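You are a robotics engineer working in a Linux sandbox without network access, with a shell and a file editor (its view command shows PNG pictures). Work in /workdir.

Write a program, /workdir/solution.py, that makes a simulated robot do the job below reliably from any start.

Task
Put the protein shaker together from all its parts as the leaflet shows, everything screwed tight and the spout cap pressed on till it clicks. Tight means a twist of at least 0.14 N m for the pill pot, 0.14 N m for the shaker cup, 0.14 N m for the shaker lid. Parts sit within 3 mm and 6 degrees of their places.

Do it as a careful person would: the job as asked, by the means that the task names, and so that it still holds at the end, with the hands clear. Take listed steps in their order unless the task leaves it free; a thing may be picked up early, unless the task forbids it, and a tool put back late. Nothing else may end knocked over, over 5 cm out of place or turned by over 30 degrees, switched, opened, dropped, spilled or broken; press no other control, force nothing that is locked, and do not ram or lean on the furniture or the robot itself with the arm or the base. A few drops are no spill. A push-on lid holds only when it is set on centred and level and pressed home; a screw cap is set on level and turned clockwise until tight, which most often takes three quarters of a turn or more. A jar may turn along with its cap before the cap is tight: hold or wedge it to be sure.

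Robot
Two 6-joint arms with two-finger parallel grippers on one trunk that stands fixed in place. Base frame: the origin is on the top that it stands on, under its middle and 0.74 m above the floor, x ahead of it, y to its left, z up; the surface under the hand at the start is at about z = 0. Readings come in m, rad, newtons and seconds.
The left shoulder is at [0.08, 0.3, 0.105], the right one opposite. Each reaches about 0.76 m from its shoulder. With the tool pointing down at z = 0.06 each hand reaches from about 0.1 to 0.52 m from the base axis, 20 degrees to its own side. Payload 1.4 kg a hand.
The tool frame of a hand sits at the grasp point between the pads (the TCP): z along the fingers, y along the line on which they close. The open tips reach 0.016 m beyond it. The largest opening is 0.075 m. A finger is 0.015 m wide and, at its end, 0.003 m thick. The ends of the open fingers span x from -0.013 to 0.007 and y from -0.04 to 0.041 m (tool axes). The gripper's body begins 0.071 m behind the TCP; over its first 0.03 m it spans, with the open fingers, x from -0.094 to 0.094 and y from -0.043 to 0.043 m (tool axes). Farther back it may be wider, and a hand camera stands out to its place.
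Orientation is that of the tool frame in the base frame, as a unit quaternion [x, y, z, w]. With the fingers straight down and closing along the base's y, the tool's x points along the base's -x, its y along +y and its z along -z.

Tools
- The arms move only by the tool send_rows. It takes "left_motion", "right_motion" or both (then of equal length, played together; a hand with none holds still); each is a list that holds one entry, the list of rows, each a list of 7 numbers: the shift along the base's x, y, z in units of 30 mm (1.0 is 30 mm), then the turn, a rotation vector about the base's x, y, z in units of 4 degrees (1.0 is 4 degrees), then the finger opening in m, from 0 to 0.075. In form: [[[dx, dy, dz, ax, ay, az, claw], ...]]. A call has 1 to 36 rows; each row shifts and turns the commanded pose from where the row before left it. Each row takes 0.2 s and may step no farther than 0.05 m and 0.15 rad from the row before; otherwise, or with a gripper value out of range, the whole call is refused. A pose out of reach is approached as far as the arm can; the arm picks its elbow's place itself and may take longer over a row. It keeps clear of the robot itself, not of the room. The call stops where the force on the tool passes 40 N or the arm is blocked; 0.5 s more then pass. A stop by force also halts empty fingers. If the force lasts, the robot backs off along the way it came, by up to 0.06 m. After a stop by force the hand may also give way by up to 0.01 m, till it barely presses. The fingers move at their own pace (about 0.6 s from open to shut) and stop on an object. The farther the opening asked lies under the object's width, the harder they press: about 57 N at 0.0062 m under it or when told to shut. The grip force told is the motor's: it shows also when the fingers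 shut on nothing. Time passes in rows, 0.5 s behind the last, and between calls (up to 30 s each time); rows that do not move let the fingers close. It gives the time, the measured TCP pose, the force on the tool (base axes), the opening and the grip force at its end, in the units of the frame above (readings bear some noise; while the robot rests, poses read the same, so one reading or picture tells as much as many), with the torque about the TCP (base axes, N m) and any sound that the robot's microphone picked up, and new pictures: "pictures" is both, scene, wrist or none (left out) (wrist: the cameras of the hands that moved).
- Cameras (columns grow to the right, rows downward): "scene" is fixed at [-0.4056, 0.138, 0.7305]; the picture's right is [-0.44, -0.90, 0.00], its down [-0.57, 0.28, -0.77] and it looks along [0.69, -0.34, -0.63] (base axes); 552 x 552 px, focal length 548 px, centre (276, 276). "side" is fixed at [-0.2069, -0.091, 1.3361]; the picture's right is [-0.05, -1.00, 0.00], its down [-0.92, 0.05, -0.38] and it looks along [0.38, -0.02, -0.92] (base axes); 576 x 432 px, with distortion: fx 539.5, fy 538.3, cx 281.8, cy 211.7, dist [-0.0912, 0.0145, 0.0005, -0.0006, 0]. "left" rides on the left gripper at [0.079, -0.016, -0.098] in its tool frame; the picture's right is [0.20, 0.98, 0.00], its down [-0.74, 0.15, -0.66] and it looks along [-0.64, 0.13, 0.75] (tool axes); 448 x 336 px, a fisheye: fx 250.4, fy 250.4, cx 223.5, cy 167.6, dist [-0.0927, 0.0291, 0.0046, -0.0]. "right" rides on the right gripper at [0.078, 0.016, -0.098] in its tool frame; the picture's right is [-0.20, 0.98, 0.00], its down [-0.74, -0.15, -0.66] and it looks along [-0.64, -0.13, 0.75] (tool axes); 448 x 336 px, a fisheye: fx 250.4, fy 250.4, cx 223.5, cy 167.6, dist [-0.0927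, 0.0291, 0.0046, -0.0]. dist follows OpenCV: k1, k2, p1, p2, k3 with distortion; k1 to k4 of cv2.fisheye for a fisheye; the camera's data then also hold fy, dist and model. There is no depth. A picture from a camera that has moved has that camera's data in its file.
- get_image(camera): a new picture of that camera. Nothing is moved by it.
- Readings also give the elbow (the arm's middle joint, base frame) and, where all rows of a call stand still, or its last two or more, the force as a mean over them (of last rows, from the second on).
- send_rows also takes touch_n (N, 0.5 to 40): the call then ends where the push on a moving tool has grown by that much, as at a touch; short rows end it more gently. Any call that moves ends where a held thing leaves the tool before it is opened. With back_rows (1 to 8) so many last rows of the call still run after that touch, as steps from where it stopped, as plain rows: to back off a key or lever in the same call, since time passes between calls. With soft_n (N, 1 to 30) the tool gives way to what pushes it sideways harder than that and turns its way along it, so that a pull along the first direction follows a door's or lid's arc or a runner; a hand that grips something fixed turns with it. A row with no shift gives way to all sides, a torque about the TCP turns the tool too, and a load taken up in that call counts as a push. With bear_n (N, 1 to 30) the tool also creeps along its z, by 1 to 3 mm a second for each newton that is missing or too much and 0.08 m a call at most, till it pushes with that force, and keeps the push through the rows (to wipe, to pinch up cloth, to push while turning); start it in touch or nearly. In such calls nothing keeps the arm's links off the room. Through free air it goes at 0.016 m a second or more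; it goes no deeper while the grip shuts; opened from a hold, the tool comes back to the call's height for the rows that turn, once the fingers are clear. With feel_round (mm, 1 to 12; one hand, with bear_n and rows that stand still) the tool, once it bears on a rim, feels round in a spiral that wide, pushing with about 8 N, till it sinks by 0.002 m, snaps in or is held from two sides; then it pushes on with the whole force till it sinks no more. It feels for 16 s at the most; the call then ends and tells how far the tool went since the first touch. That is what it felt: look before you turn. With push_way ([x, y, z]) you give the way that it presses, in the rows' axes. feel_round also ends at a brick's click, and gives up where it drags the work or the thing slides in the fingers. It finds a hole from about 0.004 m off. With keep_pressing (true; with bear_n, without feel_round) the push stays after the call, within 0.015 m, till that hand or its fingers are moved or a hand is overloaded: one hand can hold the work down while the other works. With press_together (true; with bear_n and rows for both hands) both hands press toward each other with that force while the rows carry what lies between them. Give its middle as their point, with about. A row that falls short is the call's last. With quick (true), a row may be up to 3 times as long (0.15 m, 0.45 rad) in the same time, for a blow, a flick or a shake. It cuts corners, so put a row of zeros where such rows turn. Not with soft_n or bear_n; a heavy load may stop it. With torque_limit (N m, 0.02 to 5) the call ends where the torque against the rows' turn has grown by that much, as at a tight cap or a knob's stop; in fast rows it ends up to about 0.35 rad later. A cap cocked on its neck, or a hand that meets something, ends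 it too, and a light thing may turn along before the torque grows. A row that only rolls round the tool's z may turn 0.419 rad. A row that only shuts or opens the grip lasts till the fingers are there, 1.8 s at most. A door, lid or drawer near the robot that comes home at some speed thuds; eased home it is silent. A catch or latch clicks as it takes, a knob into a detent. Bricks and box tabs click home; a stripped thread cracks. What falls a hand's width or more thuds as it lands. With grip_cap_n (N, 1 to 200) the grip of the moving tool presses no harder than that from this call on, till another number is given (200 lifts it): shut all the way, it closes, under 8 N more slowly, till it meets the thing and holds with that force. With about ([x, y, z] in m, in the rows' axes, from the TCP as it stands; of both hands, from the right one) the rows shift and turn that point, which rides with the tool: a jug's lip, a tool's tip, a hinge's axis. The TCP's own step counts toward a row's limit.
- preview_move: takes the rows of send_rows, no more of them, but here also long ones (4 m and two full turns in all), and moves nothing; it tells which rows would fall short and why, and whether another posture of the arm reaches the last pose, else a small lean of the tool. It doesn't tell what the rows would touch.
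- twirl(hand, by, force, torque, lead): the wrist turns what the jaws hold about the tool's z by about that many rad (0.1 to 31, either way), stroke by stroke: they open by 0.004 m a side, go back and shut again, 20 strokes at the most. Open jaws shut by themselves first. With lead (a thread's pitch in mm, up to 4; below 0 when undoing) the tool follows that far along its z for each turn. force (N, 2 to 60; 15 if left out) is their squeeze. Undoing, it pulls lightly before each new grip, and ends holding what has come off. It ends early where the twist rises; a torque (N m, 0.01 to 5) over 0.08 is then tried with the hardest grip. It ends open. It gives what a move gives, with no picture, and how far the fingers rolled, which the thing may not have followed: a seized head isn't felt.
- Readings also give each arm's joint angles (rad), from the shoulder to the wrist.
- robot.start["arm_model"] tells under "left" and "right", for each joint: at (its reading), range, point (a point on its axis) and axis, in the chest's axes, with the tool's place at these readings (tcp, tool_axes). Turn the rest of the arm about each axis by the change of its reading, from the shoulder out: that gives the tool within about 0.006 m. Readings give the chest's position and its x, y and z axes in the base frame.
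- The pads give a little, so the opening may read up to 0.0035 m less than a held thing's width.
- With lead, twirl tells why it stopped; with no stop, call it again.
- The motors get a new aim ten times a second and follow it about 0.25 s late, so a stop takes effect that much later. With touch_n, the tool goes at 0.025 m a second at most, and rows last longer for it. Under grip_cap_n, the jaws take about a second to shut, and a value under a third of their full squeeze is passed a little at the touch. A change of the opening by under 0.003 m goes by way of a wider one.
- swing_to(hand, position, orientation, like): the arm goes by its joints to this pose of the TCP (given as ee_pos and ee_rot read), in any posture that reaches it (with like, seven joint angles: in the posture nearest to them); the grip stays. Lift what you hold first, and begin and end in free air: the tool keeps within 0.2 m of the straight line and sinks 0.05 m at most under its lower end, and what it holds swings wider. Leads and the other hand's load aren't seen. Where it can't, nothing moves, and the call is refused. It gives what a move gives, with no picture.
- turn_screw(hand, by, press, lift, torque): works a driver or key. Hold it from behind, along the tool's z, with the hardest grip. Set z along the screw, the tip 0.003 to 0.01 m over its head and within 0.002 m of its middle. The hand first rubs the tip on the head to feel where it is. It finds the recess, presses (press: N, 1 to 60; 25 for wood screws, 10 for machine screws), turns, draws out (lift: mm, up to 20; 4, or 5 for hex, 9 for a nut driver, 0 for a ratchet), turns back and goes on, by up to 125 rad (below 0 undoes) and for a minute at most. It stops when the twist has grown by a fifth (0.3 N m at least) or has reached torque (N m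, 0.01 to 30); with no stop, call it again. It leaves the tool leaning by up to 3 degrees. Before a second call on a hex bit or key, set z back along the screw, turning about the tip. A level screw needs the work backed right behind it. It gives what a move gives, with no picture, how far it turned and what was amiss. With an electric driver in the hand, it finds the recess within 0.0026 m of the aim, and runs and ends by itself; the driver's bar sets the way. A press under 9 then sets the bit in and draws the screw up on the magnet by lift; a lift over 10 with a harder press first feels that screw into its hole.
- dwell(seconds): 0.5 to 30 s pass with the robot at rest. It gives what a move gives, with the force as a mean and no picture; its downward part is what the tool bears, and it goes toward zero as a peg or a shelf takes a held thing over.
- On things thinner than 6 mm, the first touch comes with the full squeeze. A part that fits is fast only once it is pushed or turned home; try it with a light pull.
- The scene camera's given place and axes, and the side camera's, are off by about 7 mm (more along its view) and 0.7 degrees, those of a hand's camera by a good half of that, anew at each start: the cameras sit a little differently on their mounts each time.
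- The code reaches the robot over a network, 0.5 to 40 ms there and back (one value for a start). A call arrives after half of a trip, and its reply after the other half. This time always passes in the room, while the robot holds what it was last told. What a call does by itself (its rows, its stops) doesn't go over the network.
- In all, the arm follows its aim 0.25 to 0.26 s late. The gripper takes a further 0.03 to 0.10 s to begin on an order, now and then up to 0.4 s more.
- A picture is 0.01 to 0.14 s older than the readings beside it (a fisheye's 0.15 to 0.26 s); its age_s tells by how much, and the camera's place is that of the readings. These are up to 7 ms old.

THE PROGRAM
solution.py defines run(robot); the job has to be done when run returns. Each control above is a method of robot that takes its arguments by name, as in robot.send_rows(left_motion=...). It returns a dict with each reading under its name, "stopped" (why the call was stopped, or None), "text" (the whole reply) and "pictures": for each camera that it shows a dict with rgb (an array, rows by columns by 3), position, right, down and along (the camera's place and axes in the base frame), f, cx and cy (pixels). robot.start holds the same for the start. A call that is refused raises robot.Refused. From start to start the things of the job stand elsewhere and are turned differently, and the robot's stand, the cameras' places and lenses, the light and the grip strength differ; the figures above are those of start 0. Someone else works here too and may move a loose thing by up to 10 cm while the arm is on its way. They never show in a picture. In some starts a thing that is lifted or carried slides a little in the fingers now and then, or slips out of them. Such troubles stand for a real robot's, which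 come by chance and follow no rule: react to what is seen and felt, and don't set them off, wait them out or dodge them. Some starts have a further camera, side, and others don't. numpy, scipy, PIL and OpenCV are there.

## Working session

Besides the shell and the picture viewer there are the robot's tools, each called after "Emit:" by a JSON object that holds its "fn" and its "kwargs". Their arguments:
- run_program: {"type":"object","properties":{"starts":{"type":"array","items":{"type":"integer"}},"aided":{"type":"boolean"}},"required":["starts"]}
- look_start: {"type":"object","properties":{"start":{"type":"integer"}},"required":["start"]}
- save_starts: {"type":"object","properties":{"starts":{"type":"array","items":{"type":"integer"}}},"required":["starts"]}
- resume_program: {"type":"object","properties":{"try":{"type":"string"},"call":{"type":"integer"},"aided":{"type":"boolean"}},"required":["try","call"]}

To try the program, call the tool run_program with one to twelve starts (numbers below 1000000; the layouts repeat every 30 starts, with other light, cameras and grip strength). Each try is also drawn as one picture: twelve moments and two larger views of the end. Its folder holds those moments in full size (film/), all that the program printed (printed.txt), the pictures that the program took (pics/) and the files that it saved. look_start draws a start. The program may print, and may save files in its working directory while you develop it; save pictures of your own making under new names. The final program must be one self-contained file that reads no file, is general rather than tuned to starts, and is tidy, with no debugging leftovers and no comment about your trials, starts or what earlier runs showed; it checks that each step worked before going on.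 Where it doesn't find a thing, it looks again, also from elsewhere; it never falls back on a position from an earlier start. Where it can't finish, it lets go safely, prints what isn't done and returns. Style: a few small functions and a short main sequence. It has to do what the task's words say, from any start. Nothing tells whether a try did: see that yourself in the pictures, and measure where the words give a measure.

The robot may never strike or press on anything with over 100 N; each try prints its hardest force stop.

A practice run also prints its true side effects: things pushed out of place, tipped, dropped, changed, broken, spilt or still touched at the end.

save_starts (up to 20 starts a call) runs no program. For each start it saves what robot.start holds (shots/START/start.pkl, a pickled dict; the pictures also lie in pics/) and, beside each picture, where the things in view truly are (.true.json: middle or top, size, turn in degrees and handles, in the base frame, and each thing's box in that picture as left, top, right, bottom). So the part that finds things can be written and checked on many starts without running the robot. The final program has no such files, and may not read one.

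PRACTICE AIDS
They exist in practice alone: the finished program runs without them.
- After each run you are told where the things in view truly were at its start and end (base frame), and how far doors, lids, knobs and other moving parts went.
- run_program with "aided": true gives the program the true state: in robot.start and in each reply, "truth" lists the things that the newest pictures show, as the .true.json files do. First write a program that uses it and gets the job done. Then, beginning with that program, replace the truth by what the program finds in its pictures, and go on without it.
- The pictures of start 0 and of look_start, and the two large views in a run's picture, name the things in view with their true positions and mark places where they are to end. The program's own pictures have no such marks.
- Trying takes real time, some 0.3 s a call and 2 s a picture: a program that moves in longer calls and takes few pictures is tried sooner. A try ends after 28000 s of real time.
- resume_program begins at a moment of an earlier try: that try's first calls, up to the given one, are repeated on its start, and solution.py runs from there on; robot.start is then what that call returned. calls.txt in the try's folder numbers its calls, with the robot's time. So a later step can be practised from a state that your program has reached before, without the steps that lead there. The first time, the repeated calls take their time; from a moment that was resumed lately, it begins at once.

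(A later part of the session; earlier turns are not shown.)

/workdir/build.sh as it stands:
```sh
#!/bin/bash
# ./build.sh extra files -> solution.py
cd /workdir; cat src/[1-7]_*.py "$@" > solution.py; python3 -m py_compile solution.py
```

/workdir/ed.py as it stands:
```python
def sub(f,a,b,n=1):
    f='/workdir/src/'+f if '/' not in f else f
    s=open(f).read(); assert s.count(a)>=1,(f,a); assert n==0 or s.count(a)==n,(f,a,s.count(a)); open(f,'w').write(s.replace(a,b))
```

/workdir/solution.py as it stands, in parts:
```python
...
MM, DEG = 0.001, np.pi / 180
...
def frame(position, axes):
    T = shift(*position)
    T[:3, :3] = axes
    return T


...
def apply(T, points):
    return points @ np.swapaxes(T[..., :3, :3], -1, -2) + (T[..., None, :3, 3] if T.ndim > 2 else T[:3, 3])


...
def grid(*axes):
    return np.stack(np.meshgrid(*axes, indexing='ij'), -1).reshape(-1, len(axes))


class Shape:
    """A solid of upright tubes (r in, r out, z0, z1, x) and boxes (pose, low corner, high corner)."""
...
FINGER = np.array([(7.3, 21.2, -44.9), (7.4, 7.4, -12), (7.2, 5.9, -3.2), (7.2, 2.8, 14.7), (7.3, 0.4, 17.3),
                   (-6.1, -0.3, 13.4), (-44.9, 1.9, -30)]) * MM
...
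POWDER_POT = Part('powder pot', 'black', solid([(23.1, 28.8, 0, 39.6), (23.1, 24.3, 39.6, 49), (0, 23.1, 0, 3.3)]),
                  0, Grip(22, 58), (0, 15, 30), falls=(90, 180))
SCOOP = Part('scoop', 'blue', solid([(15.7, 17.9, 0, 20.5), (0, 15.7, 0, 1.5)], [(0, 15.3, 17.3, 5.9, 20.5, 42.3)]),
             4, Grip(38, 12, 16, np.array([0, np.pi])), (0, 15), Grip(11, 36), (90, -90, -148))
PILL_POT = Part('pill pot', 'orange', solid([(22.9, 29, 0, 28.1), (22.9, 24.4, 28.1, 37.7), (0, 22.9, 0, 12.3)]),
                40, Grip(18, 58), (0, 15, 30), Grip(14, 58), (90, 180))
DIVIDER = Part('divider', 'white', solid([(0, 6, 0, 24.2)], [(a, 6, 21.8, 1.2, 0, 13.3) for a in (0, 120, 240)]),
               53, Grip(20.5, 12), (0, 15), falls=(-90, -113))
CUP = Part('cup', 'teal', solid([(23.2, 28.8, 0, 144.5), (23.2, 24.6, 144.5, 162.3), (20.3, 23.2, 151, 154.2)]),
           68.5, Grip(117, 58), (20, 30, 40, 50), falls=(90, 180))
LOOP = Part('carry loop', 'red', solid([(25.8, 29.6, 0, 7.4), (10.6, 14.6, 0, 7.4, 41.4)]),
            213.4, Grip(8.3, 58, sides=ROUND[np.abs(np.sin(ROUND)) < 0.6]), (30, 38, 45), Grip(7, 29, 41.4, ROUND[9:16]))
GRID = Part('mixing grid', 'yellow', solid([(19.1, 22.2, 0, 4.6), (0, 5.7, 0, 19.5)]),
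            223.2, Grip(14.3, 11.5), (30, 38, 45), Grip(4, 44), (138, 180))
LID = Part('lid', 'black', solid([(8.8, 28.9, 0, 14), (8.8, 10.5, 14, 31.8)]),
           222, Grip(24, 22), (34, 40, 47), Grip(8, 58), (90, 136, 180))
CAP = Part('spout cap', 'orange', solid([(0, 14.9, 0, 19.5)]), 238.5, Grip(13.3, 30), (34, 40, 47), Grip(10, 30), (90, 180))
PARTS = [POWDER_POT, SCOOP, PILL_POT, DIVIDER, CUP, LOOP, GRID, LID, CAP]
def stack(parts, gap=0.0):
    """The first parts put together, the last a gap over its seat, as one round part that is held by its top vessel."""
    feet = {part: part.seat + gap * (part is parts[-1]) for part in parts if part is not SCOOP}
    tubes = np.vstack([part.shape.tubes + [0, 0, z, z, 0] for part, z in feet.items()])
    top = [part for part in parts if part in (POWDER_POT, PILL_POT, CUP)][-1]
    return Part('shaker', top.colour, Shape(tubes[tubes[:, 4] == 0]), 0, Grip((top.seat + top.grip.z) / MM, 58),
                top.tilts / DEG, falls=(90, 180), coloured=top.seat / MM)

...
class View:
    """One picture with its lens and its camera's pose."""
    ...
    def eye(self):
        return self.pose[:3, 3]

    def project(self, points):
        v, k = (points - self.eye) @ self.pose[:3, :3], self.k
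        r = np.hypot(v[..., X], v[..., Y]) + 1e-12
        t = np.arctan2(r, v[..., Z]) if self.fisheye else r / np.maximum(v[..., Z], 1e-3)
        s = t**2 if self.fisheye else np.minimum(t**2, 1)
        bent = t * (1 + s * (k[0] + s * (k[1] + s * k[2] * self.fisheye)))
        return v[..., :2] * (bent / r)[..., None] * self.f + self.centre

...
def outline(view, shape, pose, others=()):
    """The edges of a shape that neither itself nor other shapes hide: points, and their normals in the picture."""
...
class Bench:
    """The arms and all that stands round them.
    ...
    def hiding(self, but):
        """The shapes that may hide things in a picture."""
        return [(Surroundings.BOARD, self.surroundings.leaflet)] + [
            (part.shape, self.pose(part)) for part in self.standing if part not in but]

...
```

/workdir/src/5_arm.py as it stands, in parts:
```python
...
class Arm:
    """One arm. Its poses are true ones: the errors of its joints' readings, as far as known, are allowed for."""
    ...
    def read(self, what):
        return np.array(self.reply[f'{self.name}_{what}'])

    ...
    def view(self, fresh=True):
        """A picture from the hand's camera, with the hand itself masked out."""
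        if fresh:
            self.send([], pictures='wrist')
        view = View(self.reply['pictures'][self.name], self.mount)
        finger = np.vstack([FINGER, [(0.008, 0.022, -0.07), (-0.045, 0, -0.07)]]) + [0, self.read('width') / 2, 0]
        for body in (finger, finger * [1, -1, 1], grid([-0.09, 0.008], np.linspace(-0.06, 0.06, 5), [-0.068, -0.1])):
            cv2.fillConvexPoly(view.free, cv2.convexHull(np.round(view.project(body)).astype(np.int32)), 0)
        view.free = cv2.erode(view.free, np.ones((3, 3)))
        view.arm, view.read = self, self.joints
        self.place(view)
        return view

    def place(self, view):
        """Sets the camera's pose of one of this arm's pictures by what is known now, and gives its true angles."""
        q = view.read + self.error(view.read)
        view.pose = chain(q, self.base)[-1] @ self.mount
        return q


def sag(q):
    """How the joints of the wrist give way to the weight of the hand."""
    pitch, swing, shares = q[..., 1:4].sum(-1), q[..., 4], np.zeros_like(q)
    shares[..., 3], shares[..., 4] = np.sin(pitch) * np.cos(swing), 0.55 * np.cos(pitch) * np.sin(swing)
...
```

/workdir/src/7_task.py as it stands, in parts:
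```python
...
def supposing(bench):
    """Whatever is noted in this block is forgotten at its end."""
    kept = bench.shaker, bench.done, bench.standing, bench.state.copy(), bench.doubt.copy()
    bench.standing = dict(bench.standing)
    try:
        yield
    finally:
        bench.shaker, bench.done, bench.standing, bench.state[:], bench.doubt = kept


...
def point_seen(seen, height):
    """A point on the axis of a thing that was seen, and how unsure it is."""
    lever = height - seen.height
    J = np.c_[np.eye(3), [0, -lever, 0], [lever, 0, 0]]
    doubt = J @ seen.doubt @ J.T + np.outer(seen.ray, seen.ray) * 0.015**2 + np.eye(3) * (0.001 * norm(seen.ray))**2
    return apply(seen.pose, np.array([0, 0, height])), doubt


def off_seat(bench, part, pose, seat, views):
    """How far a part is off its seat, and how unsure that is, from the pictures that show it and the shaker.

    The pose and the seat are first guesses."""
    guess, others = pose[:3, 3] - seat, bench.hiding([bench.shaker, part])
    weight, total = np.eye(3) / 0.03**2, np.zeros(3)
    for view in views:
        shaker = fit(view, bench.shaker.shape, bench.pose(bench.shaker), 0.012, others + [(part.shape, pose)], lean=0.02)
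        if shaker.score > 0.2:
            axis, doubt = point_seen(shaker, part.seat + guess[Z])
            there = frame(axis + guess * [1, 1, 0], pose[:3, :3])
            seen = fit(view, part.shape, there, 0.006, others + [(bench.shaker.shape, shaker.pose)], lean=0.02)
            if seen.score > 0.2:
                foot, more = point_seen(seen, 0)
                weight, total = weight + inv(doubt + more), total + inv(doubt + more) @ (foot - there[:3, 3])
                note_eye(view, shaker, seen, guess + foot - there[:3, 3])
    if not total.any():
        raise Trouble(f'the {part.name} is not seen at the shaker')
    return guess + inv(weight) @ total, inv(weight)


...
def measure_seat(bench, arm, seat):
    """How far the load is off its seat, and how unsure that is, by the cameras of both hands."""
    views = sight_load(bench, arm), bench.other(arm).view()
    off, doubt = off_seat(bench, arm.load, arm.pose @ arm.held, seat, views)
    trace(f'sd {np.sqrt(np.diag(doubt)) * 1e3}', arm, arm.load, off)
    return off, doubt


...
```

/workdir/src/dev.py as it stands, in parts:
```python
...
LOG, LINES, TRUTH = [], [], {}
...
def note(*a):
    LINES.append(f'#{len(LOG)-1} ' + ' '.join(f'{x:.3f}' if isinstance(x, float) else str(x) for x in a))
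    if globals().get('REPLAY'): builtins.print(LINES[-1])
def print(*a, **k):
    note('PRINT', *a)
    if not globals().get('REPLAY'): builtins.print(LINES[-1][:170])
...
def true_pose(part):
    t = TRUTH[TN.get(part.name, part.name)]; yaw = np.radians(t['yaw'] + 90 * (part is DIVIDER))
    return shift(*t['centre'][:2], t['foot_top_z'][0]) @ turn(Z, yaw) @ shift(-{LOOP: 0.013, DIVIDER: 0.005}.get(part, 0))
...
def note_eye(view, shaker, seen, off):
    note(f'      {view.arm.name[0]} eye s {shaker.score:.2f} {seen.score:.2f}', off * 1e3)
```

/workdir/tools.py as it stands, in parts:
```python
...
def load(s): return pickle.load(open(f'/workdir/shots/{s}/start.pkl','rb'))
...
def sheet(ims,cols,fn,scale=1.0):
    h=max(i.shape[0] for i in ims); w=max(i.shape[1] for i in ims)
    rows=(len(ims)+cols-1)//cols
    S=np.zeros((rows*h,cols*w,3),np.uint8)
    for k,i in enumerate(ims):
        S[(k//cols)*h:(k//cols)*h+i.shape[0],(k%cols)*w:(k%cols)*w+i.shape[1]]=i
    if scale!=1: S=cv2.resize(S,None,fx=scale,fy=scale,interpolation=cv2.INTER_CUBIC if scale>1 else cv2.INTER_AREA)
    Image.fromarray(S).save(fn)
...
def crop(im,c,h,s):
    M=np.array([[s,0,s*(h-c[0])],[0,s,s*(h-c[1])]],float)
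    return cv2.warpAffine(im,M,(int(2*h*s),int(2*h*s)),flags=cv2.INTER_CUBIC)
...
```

View /workdir/v/a.png

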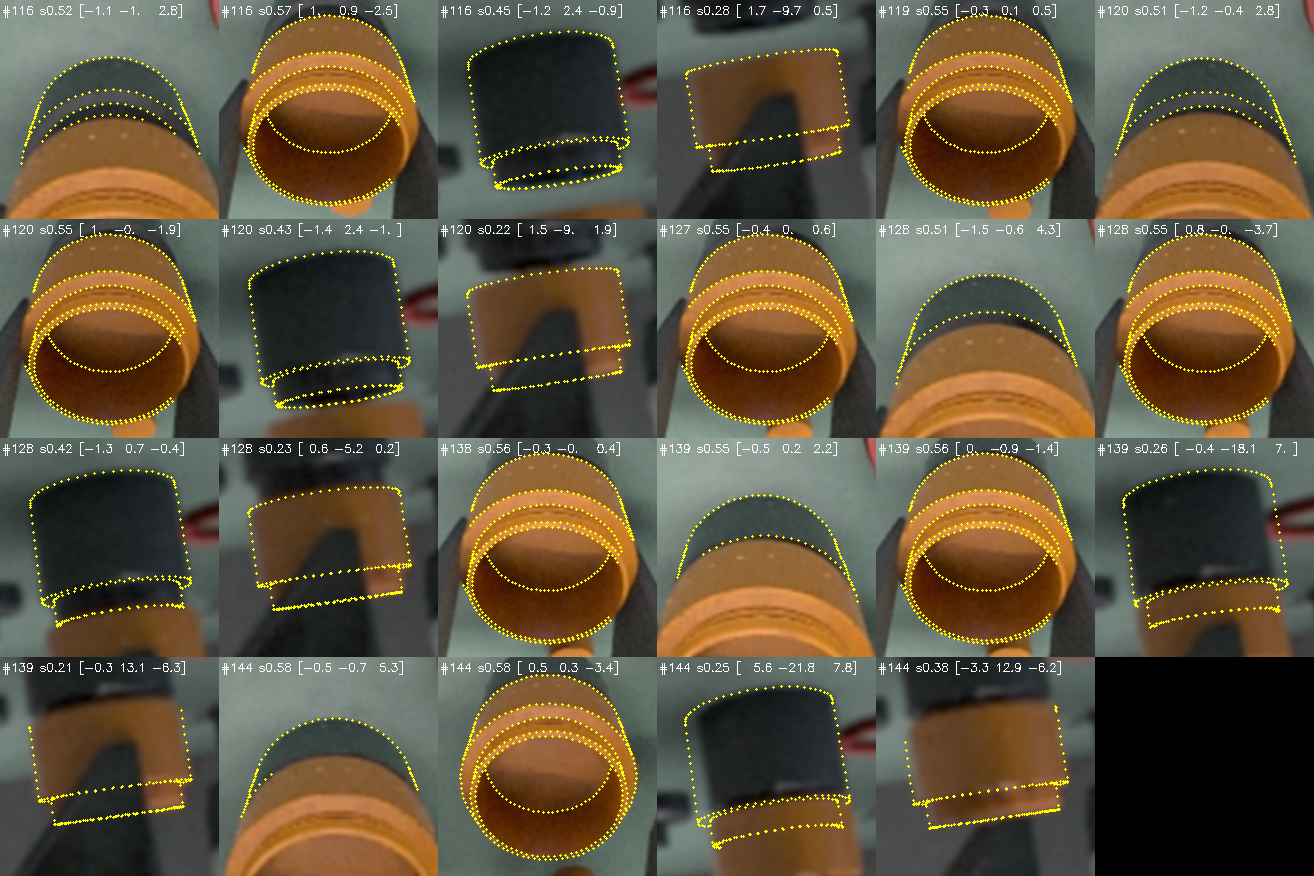

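```bash
cd /workdir && python3 - <<'E'
from ed import sub
sub('5_arm.py',"""        finger = np.vstack([FINGER, [(0.008, 0.022, -0.07), (-0.045, 0, -0.07)]]) + [0, self.read('width') / 2, 0]
        for body in (finger, finger * [1, -1, 1], grid([-0.09, 0.008], np.linspace(-0.06, 0.06, 5), [-0.068, -0.1])):
            cv2.fillConvexPoly(view.free, cv2.convexHull(np.round(view.project(body)).astype(np.int32)), 0)
        view.free = cv2.erode(view.free, np.ones((3, 3)))
        view.arm, view.read = self, self.joints
        self.place(view)
        return view
""","""        view.arm, view.read = self, self.joints
        self.place(view)
        self.blot(view)
        return view

    def blot(self, view):
        \"\"\"Masks out those parts of the hand that are nearer to a camera than the fingertips are.\"\"\"
        finger = np.vstack([FINGER, [(0.008, 0.022, -0.07), (-0.045, 0, -0.07)]]) + [0, self.read('width') / 2, 0]
        for body in (finger, finger * [1, -1, 1], grid([-0.09, 0.008], np.linspace(-0.06, 0.06, 5), [-0.068, -0.1])):
            body = apply(self.pose, body)
            if norm(body.mean(0) - view.eye) < norm(self.pose[:3, 3] - view.eye) + 0.01:
                cv2.fillConvexPoly(view.free, cv2.convexHull(np.round(view.project(body)).astype(np.int32)), 0)
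        view.free = cv2.erode(view.free, np.ones((3, 3)))
""")
sub('7_task.py',"""    guess, others = pose[:3, 3] - seat, bench.hiding([bench.shaker, part])
    weight, total = np.eye(3) / 0.03**2, np.zeros(3)
    for view in views:
        shaker = fit(view, bench.shaker.shape, bench.pose(bench.shaker), 0.012, others + [(part.shape, pose)], lean=0.02)
        if shaker.score > 0.2:
            axis, doubt = point_seen(shaker, part.seat + guess[Z])
            there = frame(axis + guess * [1, 1, 0], pose[:3, :3])
            seen = fit(view, part.shape, there, 0.006, others + [(bench.shaker.shape, shaker.pose)], lean=0.02)
            if seen.score > 0.2:
                foot, more = point_seen(seen, 0)
                weight, total = weight + inv(doubt + more), total + inv(doubt + more) @ (foot - there[:3, 3])
                note_eye(view, shaker, seen, guess + foot - there[:3, 3])
""","""    guess, others, below = pose[:3, 3] - seat, bench.hiding([bench.shaker, part]), bench.shaker.shape
    level, weight, total = part.seat + guess[Z], np.eye(3) / 0.03**2, np.zeros(3)
    both = Shape(np.vstack([below.tubes, part.shape.tubes[part.shape.tubes[:, 4] == 0] + [0, 0, level, level, 0]]))
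    for view in views:
        where = fit(view, both, bench.pose(bench.shaker), 0.01, others, lean=0.02).pose
        there = frame(apply(where, np.array([0, 0, level])), pose[:3, :3])
        shaker = fit(view, below, where, 0.004, others + [(part.shape, there)], lean=0.015)
        seen = fit(view, part.shape, there, 0.005, others + [(below, shaker.pose)], lean=0.02)
        if min(shaker.score, seen.score) > 0.2:
            (axis, doubt), (foot, more) = point_seen(shaker, level), point_seen(seen, 0)
            weight, total = weight + inv(doubt + more), total + inv(doubt + more) @ (foot - axis - guess * [1, 1, 0])
            note_eye(view, shaker, seen, foot - axis + [0, 0, guess[Z]])
""")
sub('7_task.py',"""    off, doubt = off_seat(bench, arm.load, arm.pose @ arm.held, seat, views)
""","""    arm.blot(views[1])
    off, doubt = off_seat(bench, arm.load, arm.pose @ arm.held, seat, views)
""")
E
cat > seats.py <<'E'
# python3 seats.py RUN [a b]: replays with the run's own solution.py but evaluates the CURRENT off_seat on the same pictures
import sys,io,contextlib; from tools import *
RUN=sys.argv[1]; A,B=(int(sys.argv[2]),int(sys.argv[3])) if len(sys.argv)>3 else (0,10**6)
REC=log(RUN)
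class Done(BaseException): pass
class Fake:
    Refused=ValueError
    def __init__(s): s.start=REC[0][2]; s.k=0
    def __getattr__(s,name):
        def f(**kw):
            s.k+=1
            if s.k>=len(REC): raise Done
            return REC[s.k][2]
        return f
O={'REPLAY':True}; exec(compile(open(f'runs/{RUN}/solution.py').read(),'old','exec'),O)
cases=[]; F=Fake()
def dump(bench,part,pose,seat,views):
    r=bench.arms[0].robot
    tr={t['name']:t for t in (r.robot.last if hasattr(r,'last_') else [])}
    cases.append(dict(k=F.k,part=part.name,done=bench.done,pose=pose.copy(),seat=seat.copy(),truth=dict(O['TRUTH']),leaflet=bench.surroundings.leaflet,
      standing={p.name:bench.pose(p) for p in bench.standing},
      arms={a.name:dict(pose=a.pose,width=float(a.read('width')),load=bool(a.load)) for a in bench.arms},
      views=[dict(pic=v.arm.reply['pictures'][v.arm.name],pose=v.pose.copy(),name=v.arm.name) for v in views]))
    return _off(bench,part,pose,seat,views)
_off=O['off_seat']; O['off_seat']=dump
with contextlib.redirect_stdout(io.StringIO()):
    try: O['run'](F)
    except Done: pass
os.makedirs('cases',exist_ok=True); pickle.dump(cases,open(f'cases/{RUN}.pkl','wb')); print(RUN,len(cases))
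E
cat > seatev.py <<'E'
# python3 seatev.py RUN.. : current off_seat on saved cases (seats.py)
import sys; from tools import *
REPLAY=True; exec(open('solution.py').read()); import types
V=os.environ.get('V'); DRAW=os.environ.get('DRAW'); IMS=[]
if not V: note=lambda *a:None
_fit=fit
def fit(view,shape,pose,spread,others=(),*a,**kw):
    s=_fit(view,shape,pose,spread,others,*a,**kw)
    if DRAW and str(c['k']) in DRAW.split(',') and s.doubt is not None:
        P,_=outline(view,shape,s.pose,others)
        if len(P):
            uv=view.project(P); m=(uv.min(0)+uv.max(0))/2; h=max(np.ptp(uv,axis=0).max()/2+10,25); z=110/h
            im=gam(crop(np.clip(view.image,0,255).astype(np.uint8),m,h,z)).copy()[:219,:219]
            for u in (uv-m+h)*z: cv2.circle(im,(int(round(u[0])),int(round(u[1]))),1,(255,255,0),-1)
            cv2.putText(im,f"#{c['k']} s{s.score:.2f} {(s.pose-pose)[:3,3]*1e3}",(2,14),0,0.38,(255,255,255),1); IMS.append(im)
    return s
BY={p.name:p for p in PARTS}; E={}
for R in sys.argv[1:]:
  for c in pickle.load(open(f'cases/{R}.pkl','rb')):
    if DRAW and str(c['k']) not in DRAW.split(','): continue
    part=BY[c['part']]; b=Bench.__new__(Bench); b.state=np.zeros(42); b.doubt=np.eye(42); b.standing={}; b.done=c['done']; b.shaker=stack(PARTS[:b.done])
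    b.surroundings=types.SimpleNamespace(leaflet=c['leaflet'])
    for n,T in c['standing'].items(): b.note(BY.get(n,b.shaker),T,0.001)
    arms={n:types.SimpleNamespace(name=n,pose=a['pose'],read=lambda w,a=a:a['width'],load=a['load']) for n,a in c['arms'].items()}
    views=[]
    for v in c['views']:
        view=View(v['pic'],v['pose']); view.arm=arms[v['name']]; views.append(view)
        for a in arms.values():
            if a is view.arm or a.load: Arm.blot(a,view)
    TRUTH.clear(); TRUTH.update(c['truth']); below={SCOOP: POWDER_POT, PILL_POT: POWDER_POT, DIVIDER: PILL_POT, CUP: PILL_POT, CAP: LID}.get(part, CUP)
    true=(true_pose(part)-true_pose(below))[:3,3]-[0,0,part.seat-below.seat]
    pose=c['pose']; seat=c['seat'].copy(); old={'026':{DIVIDER:51.5,CUP:68,LOOP:212,GRID:221.4,LID:220,CAP:234}}.get(R[:3],{})
    if part in old: seat[2]+=part.seat-old[part]*MM
    try: off,doubt=off_seat(b,part,pose,seat,views)
    except Trouble as e: builtins.print(R,c['k'],e); continue
    e=(off-true)*1e3; sd=np.sqrt(np.diag(doubt))*1e3; E.setdefault(part.name,[]).append(np.r_[e,sd])
    if V or (np.abs(e)>1.3+1.5*sd).any(): builtins.print(R,c['k'],part.name,'err',e,'sd',sd,'true',true*1e3)
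for n,e in E.items():
    e=np.array(e); ok=e[:,3:5].max(1)<1; builtins.print(n.ljust(12),len(e),ok.sum(),'rms(two eyes)',np.sqrt((e[ok,:3]**2).mean(0)) if ok.any() else '','mean z %.1f'%e[ok,2].mean() if ok.any() else '','rms(one)',np.sqrt((e[~ok,:3]**2).mean(0)) if (~ok).any() else '')
if IMS: sheet(IMS[:24],6,'v/a.png')
E
./build.sh src/dev.py; (python3 seats.py 026_start17 & python3 seats.py 027_start17; wait); python3 seatev.py 026_start17 027_start17
```

```text
026_start17 0
027_start17 0
```

```bash
cd /workdir && wc -l src/*.py && cat src/1_*.py src/2_*.py
```

```text
  174 src/1_geometry.py
   69 src/2_parts.py
  178 src/3_vision.py
  138 src/4_finding.py
  159 src/5_arm.py
  329 src/6_bench.py
  488 src/7_task.py
   33 src/aided.py
   47 src/dev.py
  245 src/old_task.py
   11 src/x.py
   12 src/y.py
    7 src/z.py
 1890 total
"""Puts a protein shaker together with two arms. Lengths are in m and poses are 4 x 4 matrices."""
from collections import namedtuple
from contextlib import contextmanager
from functools import cached_property

import cv2
import numpy as np
from numpy.linalg import inv, norm
from scipy.sparse.csgraph import dijkstra
from scipy.spatial import ConvexHull
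from scipy.spatial.distance import cdist
from scipy.spatial.transform import Rotation

X, Y, Z = range(3)
MM, DEG = 0.001, np.pi / 180


class Trouble(Exception):
    """A step did not go as it should."""


# ---------------------------------------------------------------- geometry

def turn(axis, angle):
    T = np.zeros(np.shape(angle) + (4, 4)) + np.eye(4)
    i, j = (axis + 1) % 3, (axis + 2) % 3
    T[..., i, i] = T[..., j, j] = np.cos(angle)
    T[..., j, i], T[..., i, j] = np.sin(angle), -np.sin(angle)
    return T


def shift(x=0.0, y=0.0, z=0.0):
    T = np.zeros(np.broadcast(x, y, z).shape + (4, 4)) + np.eye(4)
    T[..., X, 3], T[..., Y, 3], T[..., Z, 3] = x, y, z
    return T


def frame(position, axes):
    T = shift(*position)
    T[:3, :3] = axes
    return T


def nudge(twist, pivot):
    """The motion that turns about a pivot by twist[3:] and shifts by twist[:3]."""
    return frame(pivot + twist[:3], Rotation.from_rotvec(twist[3:]).as_matrix()) @ shift(*-pivot)


def difference(A, B):
    """The shift and the rotation vector that lead from pose A to pose B."""
    return np.r_[B[:3, 3] - A[:3, 3], Rotation.from_matrix(B[:3, :3] @ A[:3, :3].T).as_rotvec()]


def apply(T, points):
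    return points @ np.swapaxes(T[..., :3, :3], -1, -2) + (T[..., None, :3, 3] if T.ndim > 2 else T[:3, 3])


def heading(T):
    """Where the x axis of a pose points, seen from above."""
    return np.arctan2(-T[..., X, Y], T[..., Y, Y])


def upright(T):
    return shift(*T[:3, 3]) @ turn(Z, heading(T))


def grid(*axes):
    return np.stack(np.meshgrid(*axes, indexing='ij'), -1).reshape(-1, len(axes))


class Shape:
    """A solid of upright tubes (r in, r out, z0, z1, x) and boxes (pose, low corner, high corner)."""

    def __init__(self, tubes=(), boxes=()):
        self.tubes, self.boxes = np.reshape(tubes, (-1, 5)), list(boxes)
        rims = [(side, radii[side], round(z, 9), x) for *radii, z0, z1, x in self.tubes
                for side in (0, 1) for z in (z0, z1)]
        self.rims = [rim[1:] for rim in rims if rim[1] and rims.count(rim) == 1]

    def hides(self, points, eye, gap):
        """Whether the solid, shrunk by the gap, lies between each point and the eye."""
        d = np.where(np.abs(eye - points) < 1e-9, 1e-9, eye - points)
        hit = np.zeros(len(points), bool)
        for r0, r1, z0, z1, x in self.tubes:
            ends = (np.array([[z0 + gap], [z1 - gap]]) - points[:, Z]) / d[:, Z]
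            t0, t1 = np.maximum(ends.min(0), 0), np.minimum(ends.max(0), 1)
            a = points[:, :2] - [x, 0]
            nearest = np.clip(-(a * d[:, :2]).sum(1) / (d[:, :2]**2).sum(1), t0, t1)
            first, last, least = (norm(a + t[:, None] * d[:, :2], axis=1) for t in (t0, t1, nearest))
            hit |= (t0 < t1) & (least < r1 - gap) & (np.maximum(first, last) > r0 + gap * (r0 > 0))
        for T, low, high in self.boxes:
            ends = (np.array([[low + gap], [high - gap]]) - apply(inv(T), points)) / (d @ T[:3, :3] + 1e-12)
            hit |= np.maximum(ends.min(0).max(1), 0) < np.minimum(ends.max(0).min(1), 1)
        return hit

    def lines(self, eye, step):
        """Points and tangents along all rims, corners and outlines, as seen from the eye."""
        found = []
        for r, z, x in self.rims:
            a = np.linspace(0, 2 * np.pi, int(2 * np.pi * r / step) + 4, endpoint=False)
            found.append((np.c_[x + r * np.cos(a), r * np.sin(a), z + 0 * a], np.c_[-np.sin(a), np.cos(a), 0 * a]))
        for _, r1, z0, z1, x in self.tubes:
            far = np.hypot(eye[X] - x, eye[Y])
            for side in (-1, 1) if far > r1 else ():
                a = np.arctan2(eye[Y], eye[X] - x) + side * np.arccos(r1 / far)
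                found.append(line(*(np.array([x + r1 * np.cos(a), r1 * np.sin(a), z]) for z in (z0, z1)), step))
        for T, low, high in self.boxes:
            for axis, u, v in np.ndindex(3, 2, 2):
                ends = [np.where(np.roll([end, u, v], axis), high, low) for end in (0, 1)]
                found.append(line(*apply(T, np.array(ends)), step))
        return map(np.vstack, zip(*found))


def line(a, b, step):
    """Points and tangents along a straight edge."""
    n = int(norm(b - a) / step) + 1
    return a + np.outer((np.arange(n) + 0.5) / n, b - a), np.tile((b - a) / norm(b - a), (n, 1))


def solid(tubes, fins=()):
    """A shape from sizes in mm: tubes (r in, r out, z0, z1[, x]) and fins (degrees, r0, r1, half width, z0, z1)."""
    return Shape([np.array((tube + (0,))[:5]) * MM for tube in tubes],
                 [(turn(Z, a * DEG), np.array([r0, -w, z0]) * MM, np.array([r1, w, z1]) * MM)
                  for a, r0, r1, w, z0, z1 in fins])


# ---------------------------------------------------------------- kinematics

AXES = (Z, Y, Y, Y, X, Z)
LINKS = shift(np.array([0.02, 0, -0.06, 0, 0, 0.044]), 0, np.array([0, 0.264, 0.245, 0.0738, 0, 0.1668]))
LOWEST = np.array([-2.5, -1.0, 0.3, -1.536, -1.536, -2.059])
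HIGHEST = np.array([2.5, 2.059, 3.054, 1.536, 1.536, 2.059])
LEVERS = np.array([1, 1, 1, 0.6, 0.6, 0.5])
OPEN = 0.075

# The outline of a finger in the tool frame, y counted from its inner face.
FINGER = np.array([(7.3, 21.2, -44.9), (7.4, 7.4, -12), (7.2, 5.9, -3.2), (7.2, 2.8, 14.7), (7.3, 0.4, 17.3),
                   (-6.1, -0.3, 13.4), (-44.9, 1.9, -30)]) * MM

# Balls (x, y, z, radius) that cover a finger, the rest of the right hand, and the links by their joints' frames.
FINGER_BALLS = np.array([(1, 2, 9, 7), (-4, 3, -5, 11), (0, 5, -17, 9), (-22, 4, -24, 13), (-3, 10, -31, 12),
                         (-44, 5, -47, 15), (-8, 12, -55, 16), (-68, 5, -66, 13)]) * MM
HAND_BALLS = np.array([(x, y, z, r) for x, z, r in ((-85, -80, 18), (-5, -83, 14)) for y in (-30, 0, 30)]
                      + [(-44, 0, -105, 36), (-44, 0, -140, 34), (79, 16, -98, 20), (92, 18, -114, 20),
                         (45, 10, -122, 20), (5, 0, -125, 24)]) * MM
LINK_BALLS = {1: np.array([(0, 0, z, 42) for z in (80, 140, 200, 264)]) * MM,
              2: np.array([(-45, 0, 0, 55)] + [(-60, 0, z, 36) for z in (50, 98, 147, 196, 245)]) * MM,
              3: np.array([(0, 0, 74, 36), (-50, 0, 66, 40)]) * MM}
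BODY = len(HAND_BALLS) + sum(map(len, LINK_BALLS.values()))


def chain(q, base):
    """The frames of the six joints and, last, of the tool."""
    frames, T = [], base
    for k, axis in enumerate(AXES):
        frames.append(T @ turn(axis, q[..., k]))
        T = frames[-1] @ LINKS[k]
    return frames + [T]


def angles(T, base):
    """The joint angles that put the tool at a pose; NaN where it is too far."""
    wrist = inv(base) @ T @ inv(LINKS[5])
    yaw = np.arctan2(wrist[..., Y, 3], wrist[..., X, 3])
    M = inv(LINKS[0]) @ turn(Z, -yaw) @ wrist
    pitch = (np.arctan2(M[..., X, Z], M[..., Z, Z]) + 1) % (2 * np.pi) - 1
    r, z = M[..., X, 3] - LINKS[3, Z, 3] * np.sin(pitch), M[..., Z, 3] - LINKS[3, Z, 3] * np.cos(pitch)
    upper, fore, crank = LINKS[1, Z, 3], norm(LINKS[2, :3, 3]), np.arctan2(-LINKS[2, X, 3], LINKS[2, Z, 3])
    cos = (r**2 + z**2 - upper**2 - fore**2) / (2 * upper * fore)
    bend = np.arccos(np.where(np.abs(cos) < 1, cos, np.nan))
    lift = np.arctan2(r, z) - np.arctan2(fore * np.sin(bend), upper + fore * cos)
    return np.stack([yaw, lift, bend + crank, pitch - lift - bend - crank,
                     -np.arcsin(M[..., Y, Z]), np.arctan2(M[..., Y, X], M[..., Y, Y])], -1)


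# ---------------------------------------------------------------- the parts, in the leaflet's order

ROUND = np.arange(-180, 180, 15) * DEG


class Grip:
    """Where the ends of the pads go on a part: height, width and x in mm, and the headings that the hand may have."""

    def __init__(self, z, width, x=0, sides=ROUND):
        self.z, self.width, self.x, self.sides = z * MM, width * MM, x * MM, sides
        self.gape = min(self.width + 0.018, OPEN)

    def poses(self, tilt, sides=None):
        """Poses of the tool in the part's frame. The hand's camera is under the fingers if the tilt is above 0."""
        sides = self.sides if sides is None else sides
        return shift(self.x, 0, self.z) @ turn(Z, sides) @ turn(Y, np.pi - tilt) @ shift(-0.002, 0, -0.012)


class Part:
    """A part standing upright. Sizes are given in mm and angles in degrees.

    seat: height of its foot in the finished shaker. grip, tilts: how it is held to be put there.
    waist: another grip, just for moving it. falls: how far it may lie tipped over.
    coloured: the height from which it has its colour."""

    def __init__(self, name, colour, shape, seat, grip, tilts, waist=None, falls=(), coloured=0):
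        self.name, self.colour, self.shape, self.seat, self.coloured = name, colour, shape, seat * MM, coloured * MM
        self.grip, self.tilts, self.waist = grip, np.array(tilts) * DEG, waist or grip
        self.corners, _ = shape.lines(np.array([0, 0, 1.0]), 0.004)
        self.radius = max([shape.tubes[0, 1]] + [high[X] for _, _, high in shape.boxes])
        self.reach, self.height = norm(self.corners[:, :2], axis=1).max(), self.corners[:, Z].max()
        self.round = not shape.boxes and not shape.tubes[:, 4].any()
        self.middle = np.array([0, 0, self.height / 2])
        self.rests = [self.resting(turn(Y, angle * DEG)) for angle in (0, *falls)]

    def resting(self, attitude):
        """The pose in which the part touches the table with its middle over the origin."""
        x, y, _ = apply(attitude, self.middle)
        return shift(-x, -y, -apply(attitude, self.corners)[:, Z].min()) @ attitude


POWDER_POT = Part('powder pot', 'black', solid([(23.1, 28.8, 0, 39.6), (23.1, 24.3, 39.6, 49), (0, 23.1, 0, 3.3)]),
                  0, Grip(22, 58), (0, 15, 30), falls=(90, 180))
SCOOP = Part('scoop', 'blue', solid([(15.7, 17.9, 0, 20.5), (0, 15.7, 0, 1.5)], [(0, 15.3, 17.3, 5.9, 20.5, 42.3)]),
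             4, Grip(38, 12, 16, np.array([0, np.pi])), (0, 15), Grip(11, 36), (90, -90, -148))
PILL_POT = Part('pill pot', 'orange', solid([(22.9, 29, 0, 28.1), (22.9, 24.4, 28.1, 37.7), (0, 22.9, 0, 12.3)]),
                40, Grip(18, 58), (0, 15, 30), Grip(14, 58), (90, 180))
DIVIDER = Part('divider', 'white', solid([(0, 6, 0, 24.2)], [(a, 6, 21.8, 1.2, 0, 13.3) for a in (0, 120, 240)]),
               53, Grip(20.5, 12), (0, 15), falls=(-90, -113))
CUP = Part('cup', 'teal', solid([(23.2, 28.8, 0, 144.5), (23.2, 24.6, 144.5, 162.3), (20.3, 23.2, 151, 154.2)]),
           68.5, Grip(117, 58), (20, 30, 40, 50), falls=(90, 180))
LOOP = Part('carry loop', 'red', solid([(25.8, 29.6, 0, 7.4), (10.6, 14.6, 0, 7.4, 41.4)]),
            213.4, Grip(8.3, 58, sides=ROUND[np.abs(np.sin(ROUND)) < 0.6]), (30, 38, 45), Grip(7, 29, 41.4, ROUND[9:16]))
GRID = Part('mixing grid', 'yellow', solid([(19.1, 22.2, 0, 4.6), (0, 5.7, 0, 19.5)]),
            223.2, Grip(14.3, 11.5), (30, 38, 45), Grip(4, 44), (138, 180))
LID = Part('lid', 'black', solid([(8.8, 28.9, 0, 14), (8.8, 10.5, 14, 31.8)]),
           222, Grip(24, 22), (34, 40, 47), Grip(8, 58), (90, 136, 180))
CAP = Part('spout cap', 'orange', solid([(0, 14.9, 0, 19.5)]), 238.5, Grip(13.3, 30), (34, 40, 47), Grip(10, 30), (90, 180))
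PARTS = [POWDER_POT, SCOOP, PILL_POT, DIVIDER, CUP, LOOP, GRID, LID, CAP]


def stack(parts, gap=0.0):
    """The first parts put together, the last a gap over its seat, as one round part that is held by its top vessel."""
    feet = {part: part.seat + gap * (part is parts[-1]) for part in parts if part is not SCOOP}
    tubes = np.vstack([part.shape.tubes + [0, 0, z, z, 0] for part, z in feet.items()])
    top = [part for part in parts if part in (POWDER_POT, PILL_POT, CUP)][-1]
    return Part('shaker', top.colour, Shape(tubes[tubes[:, 4] == 0]), 0, Grip((top.seat + top.grip.z) / MM, 58),
                top.tilts / DEG, falls=(90, 180), coloured=top.seat / MM)
```

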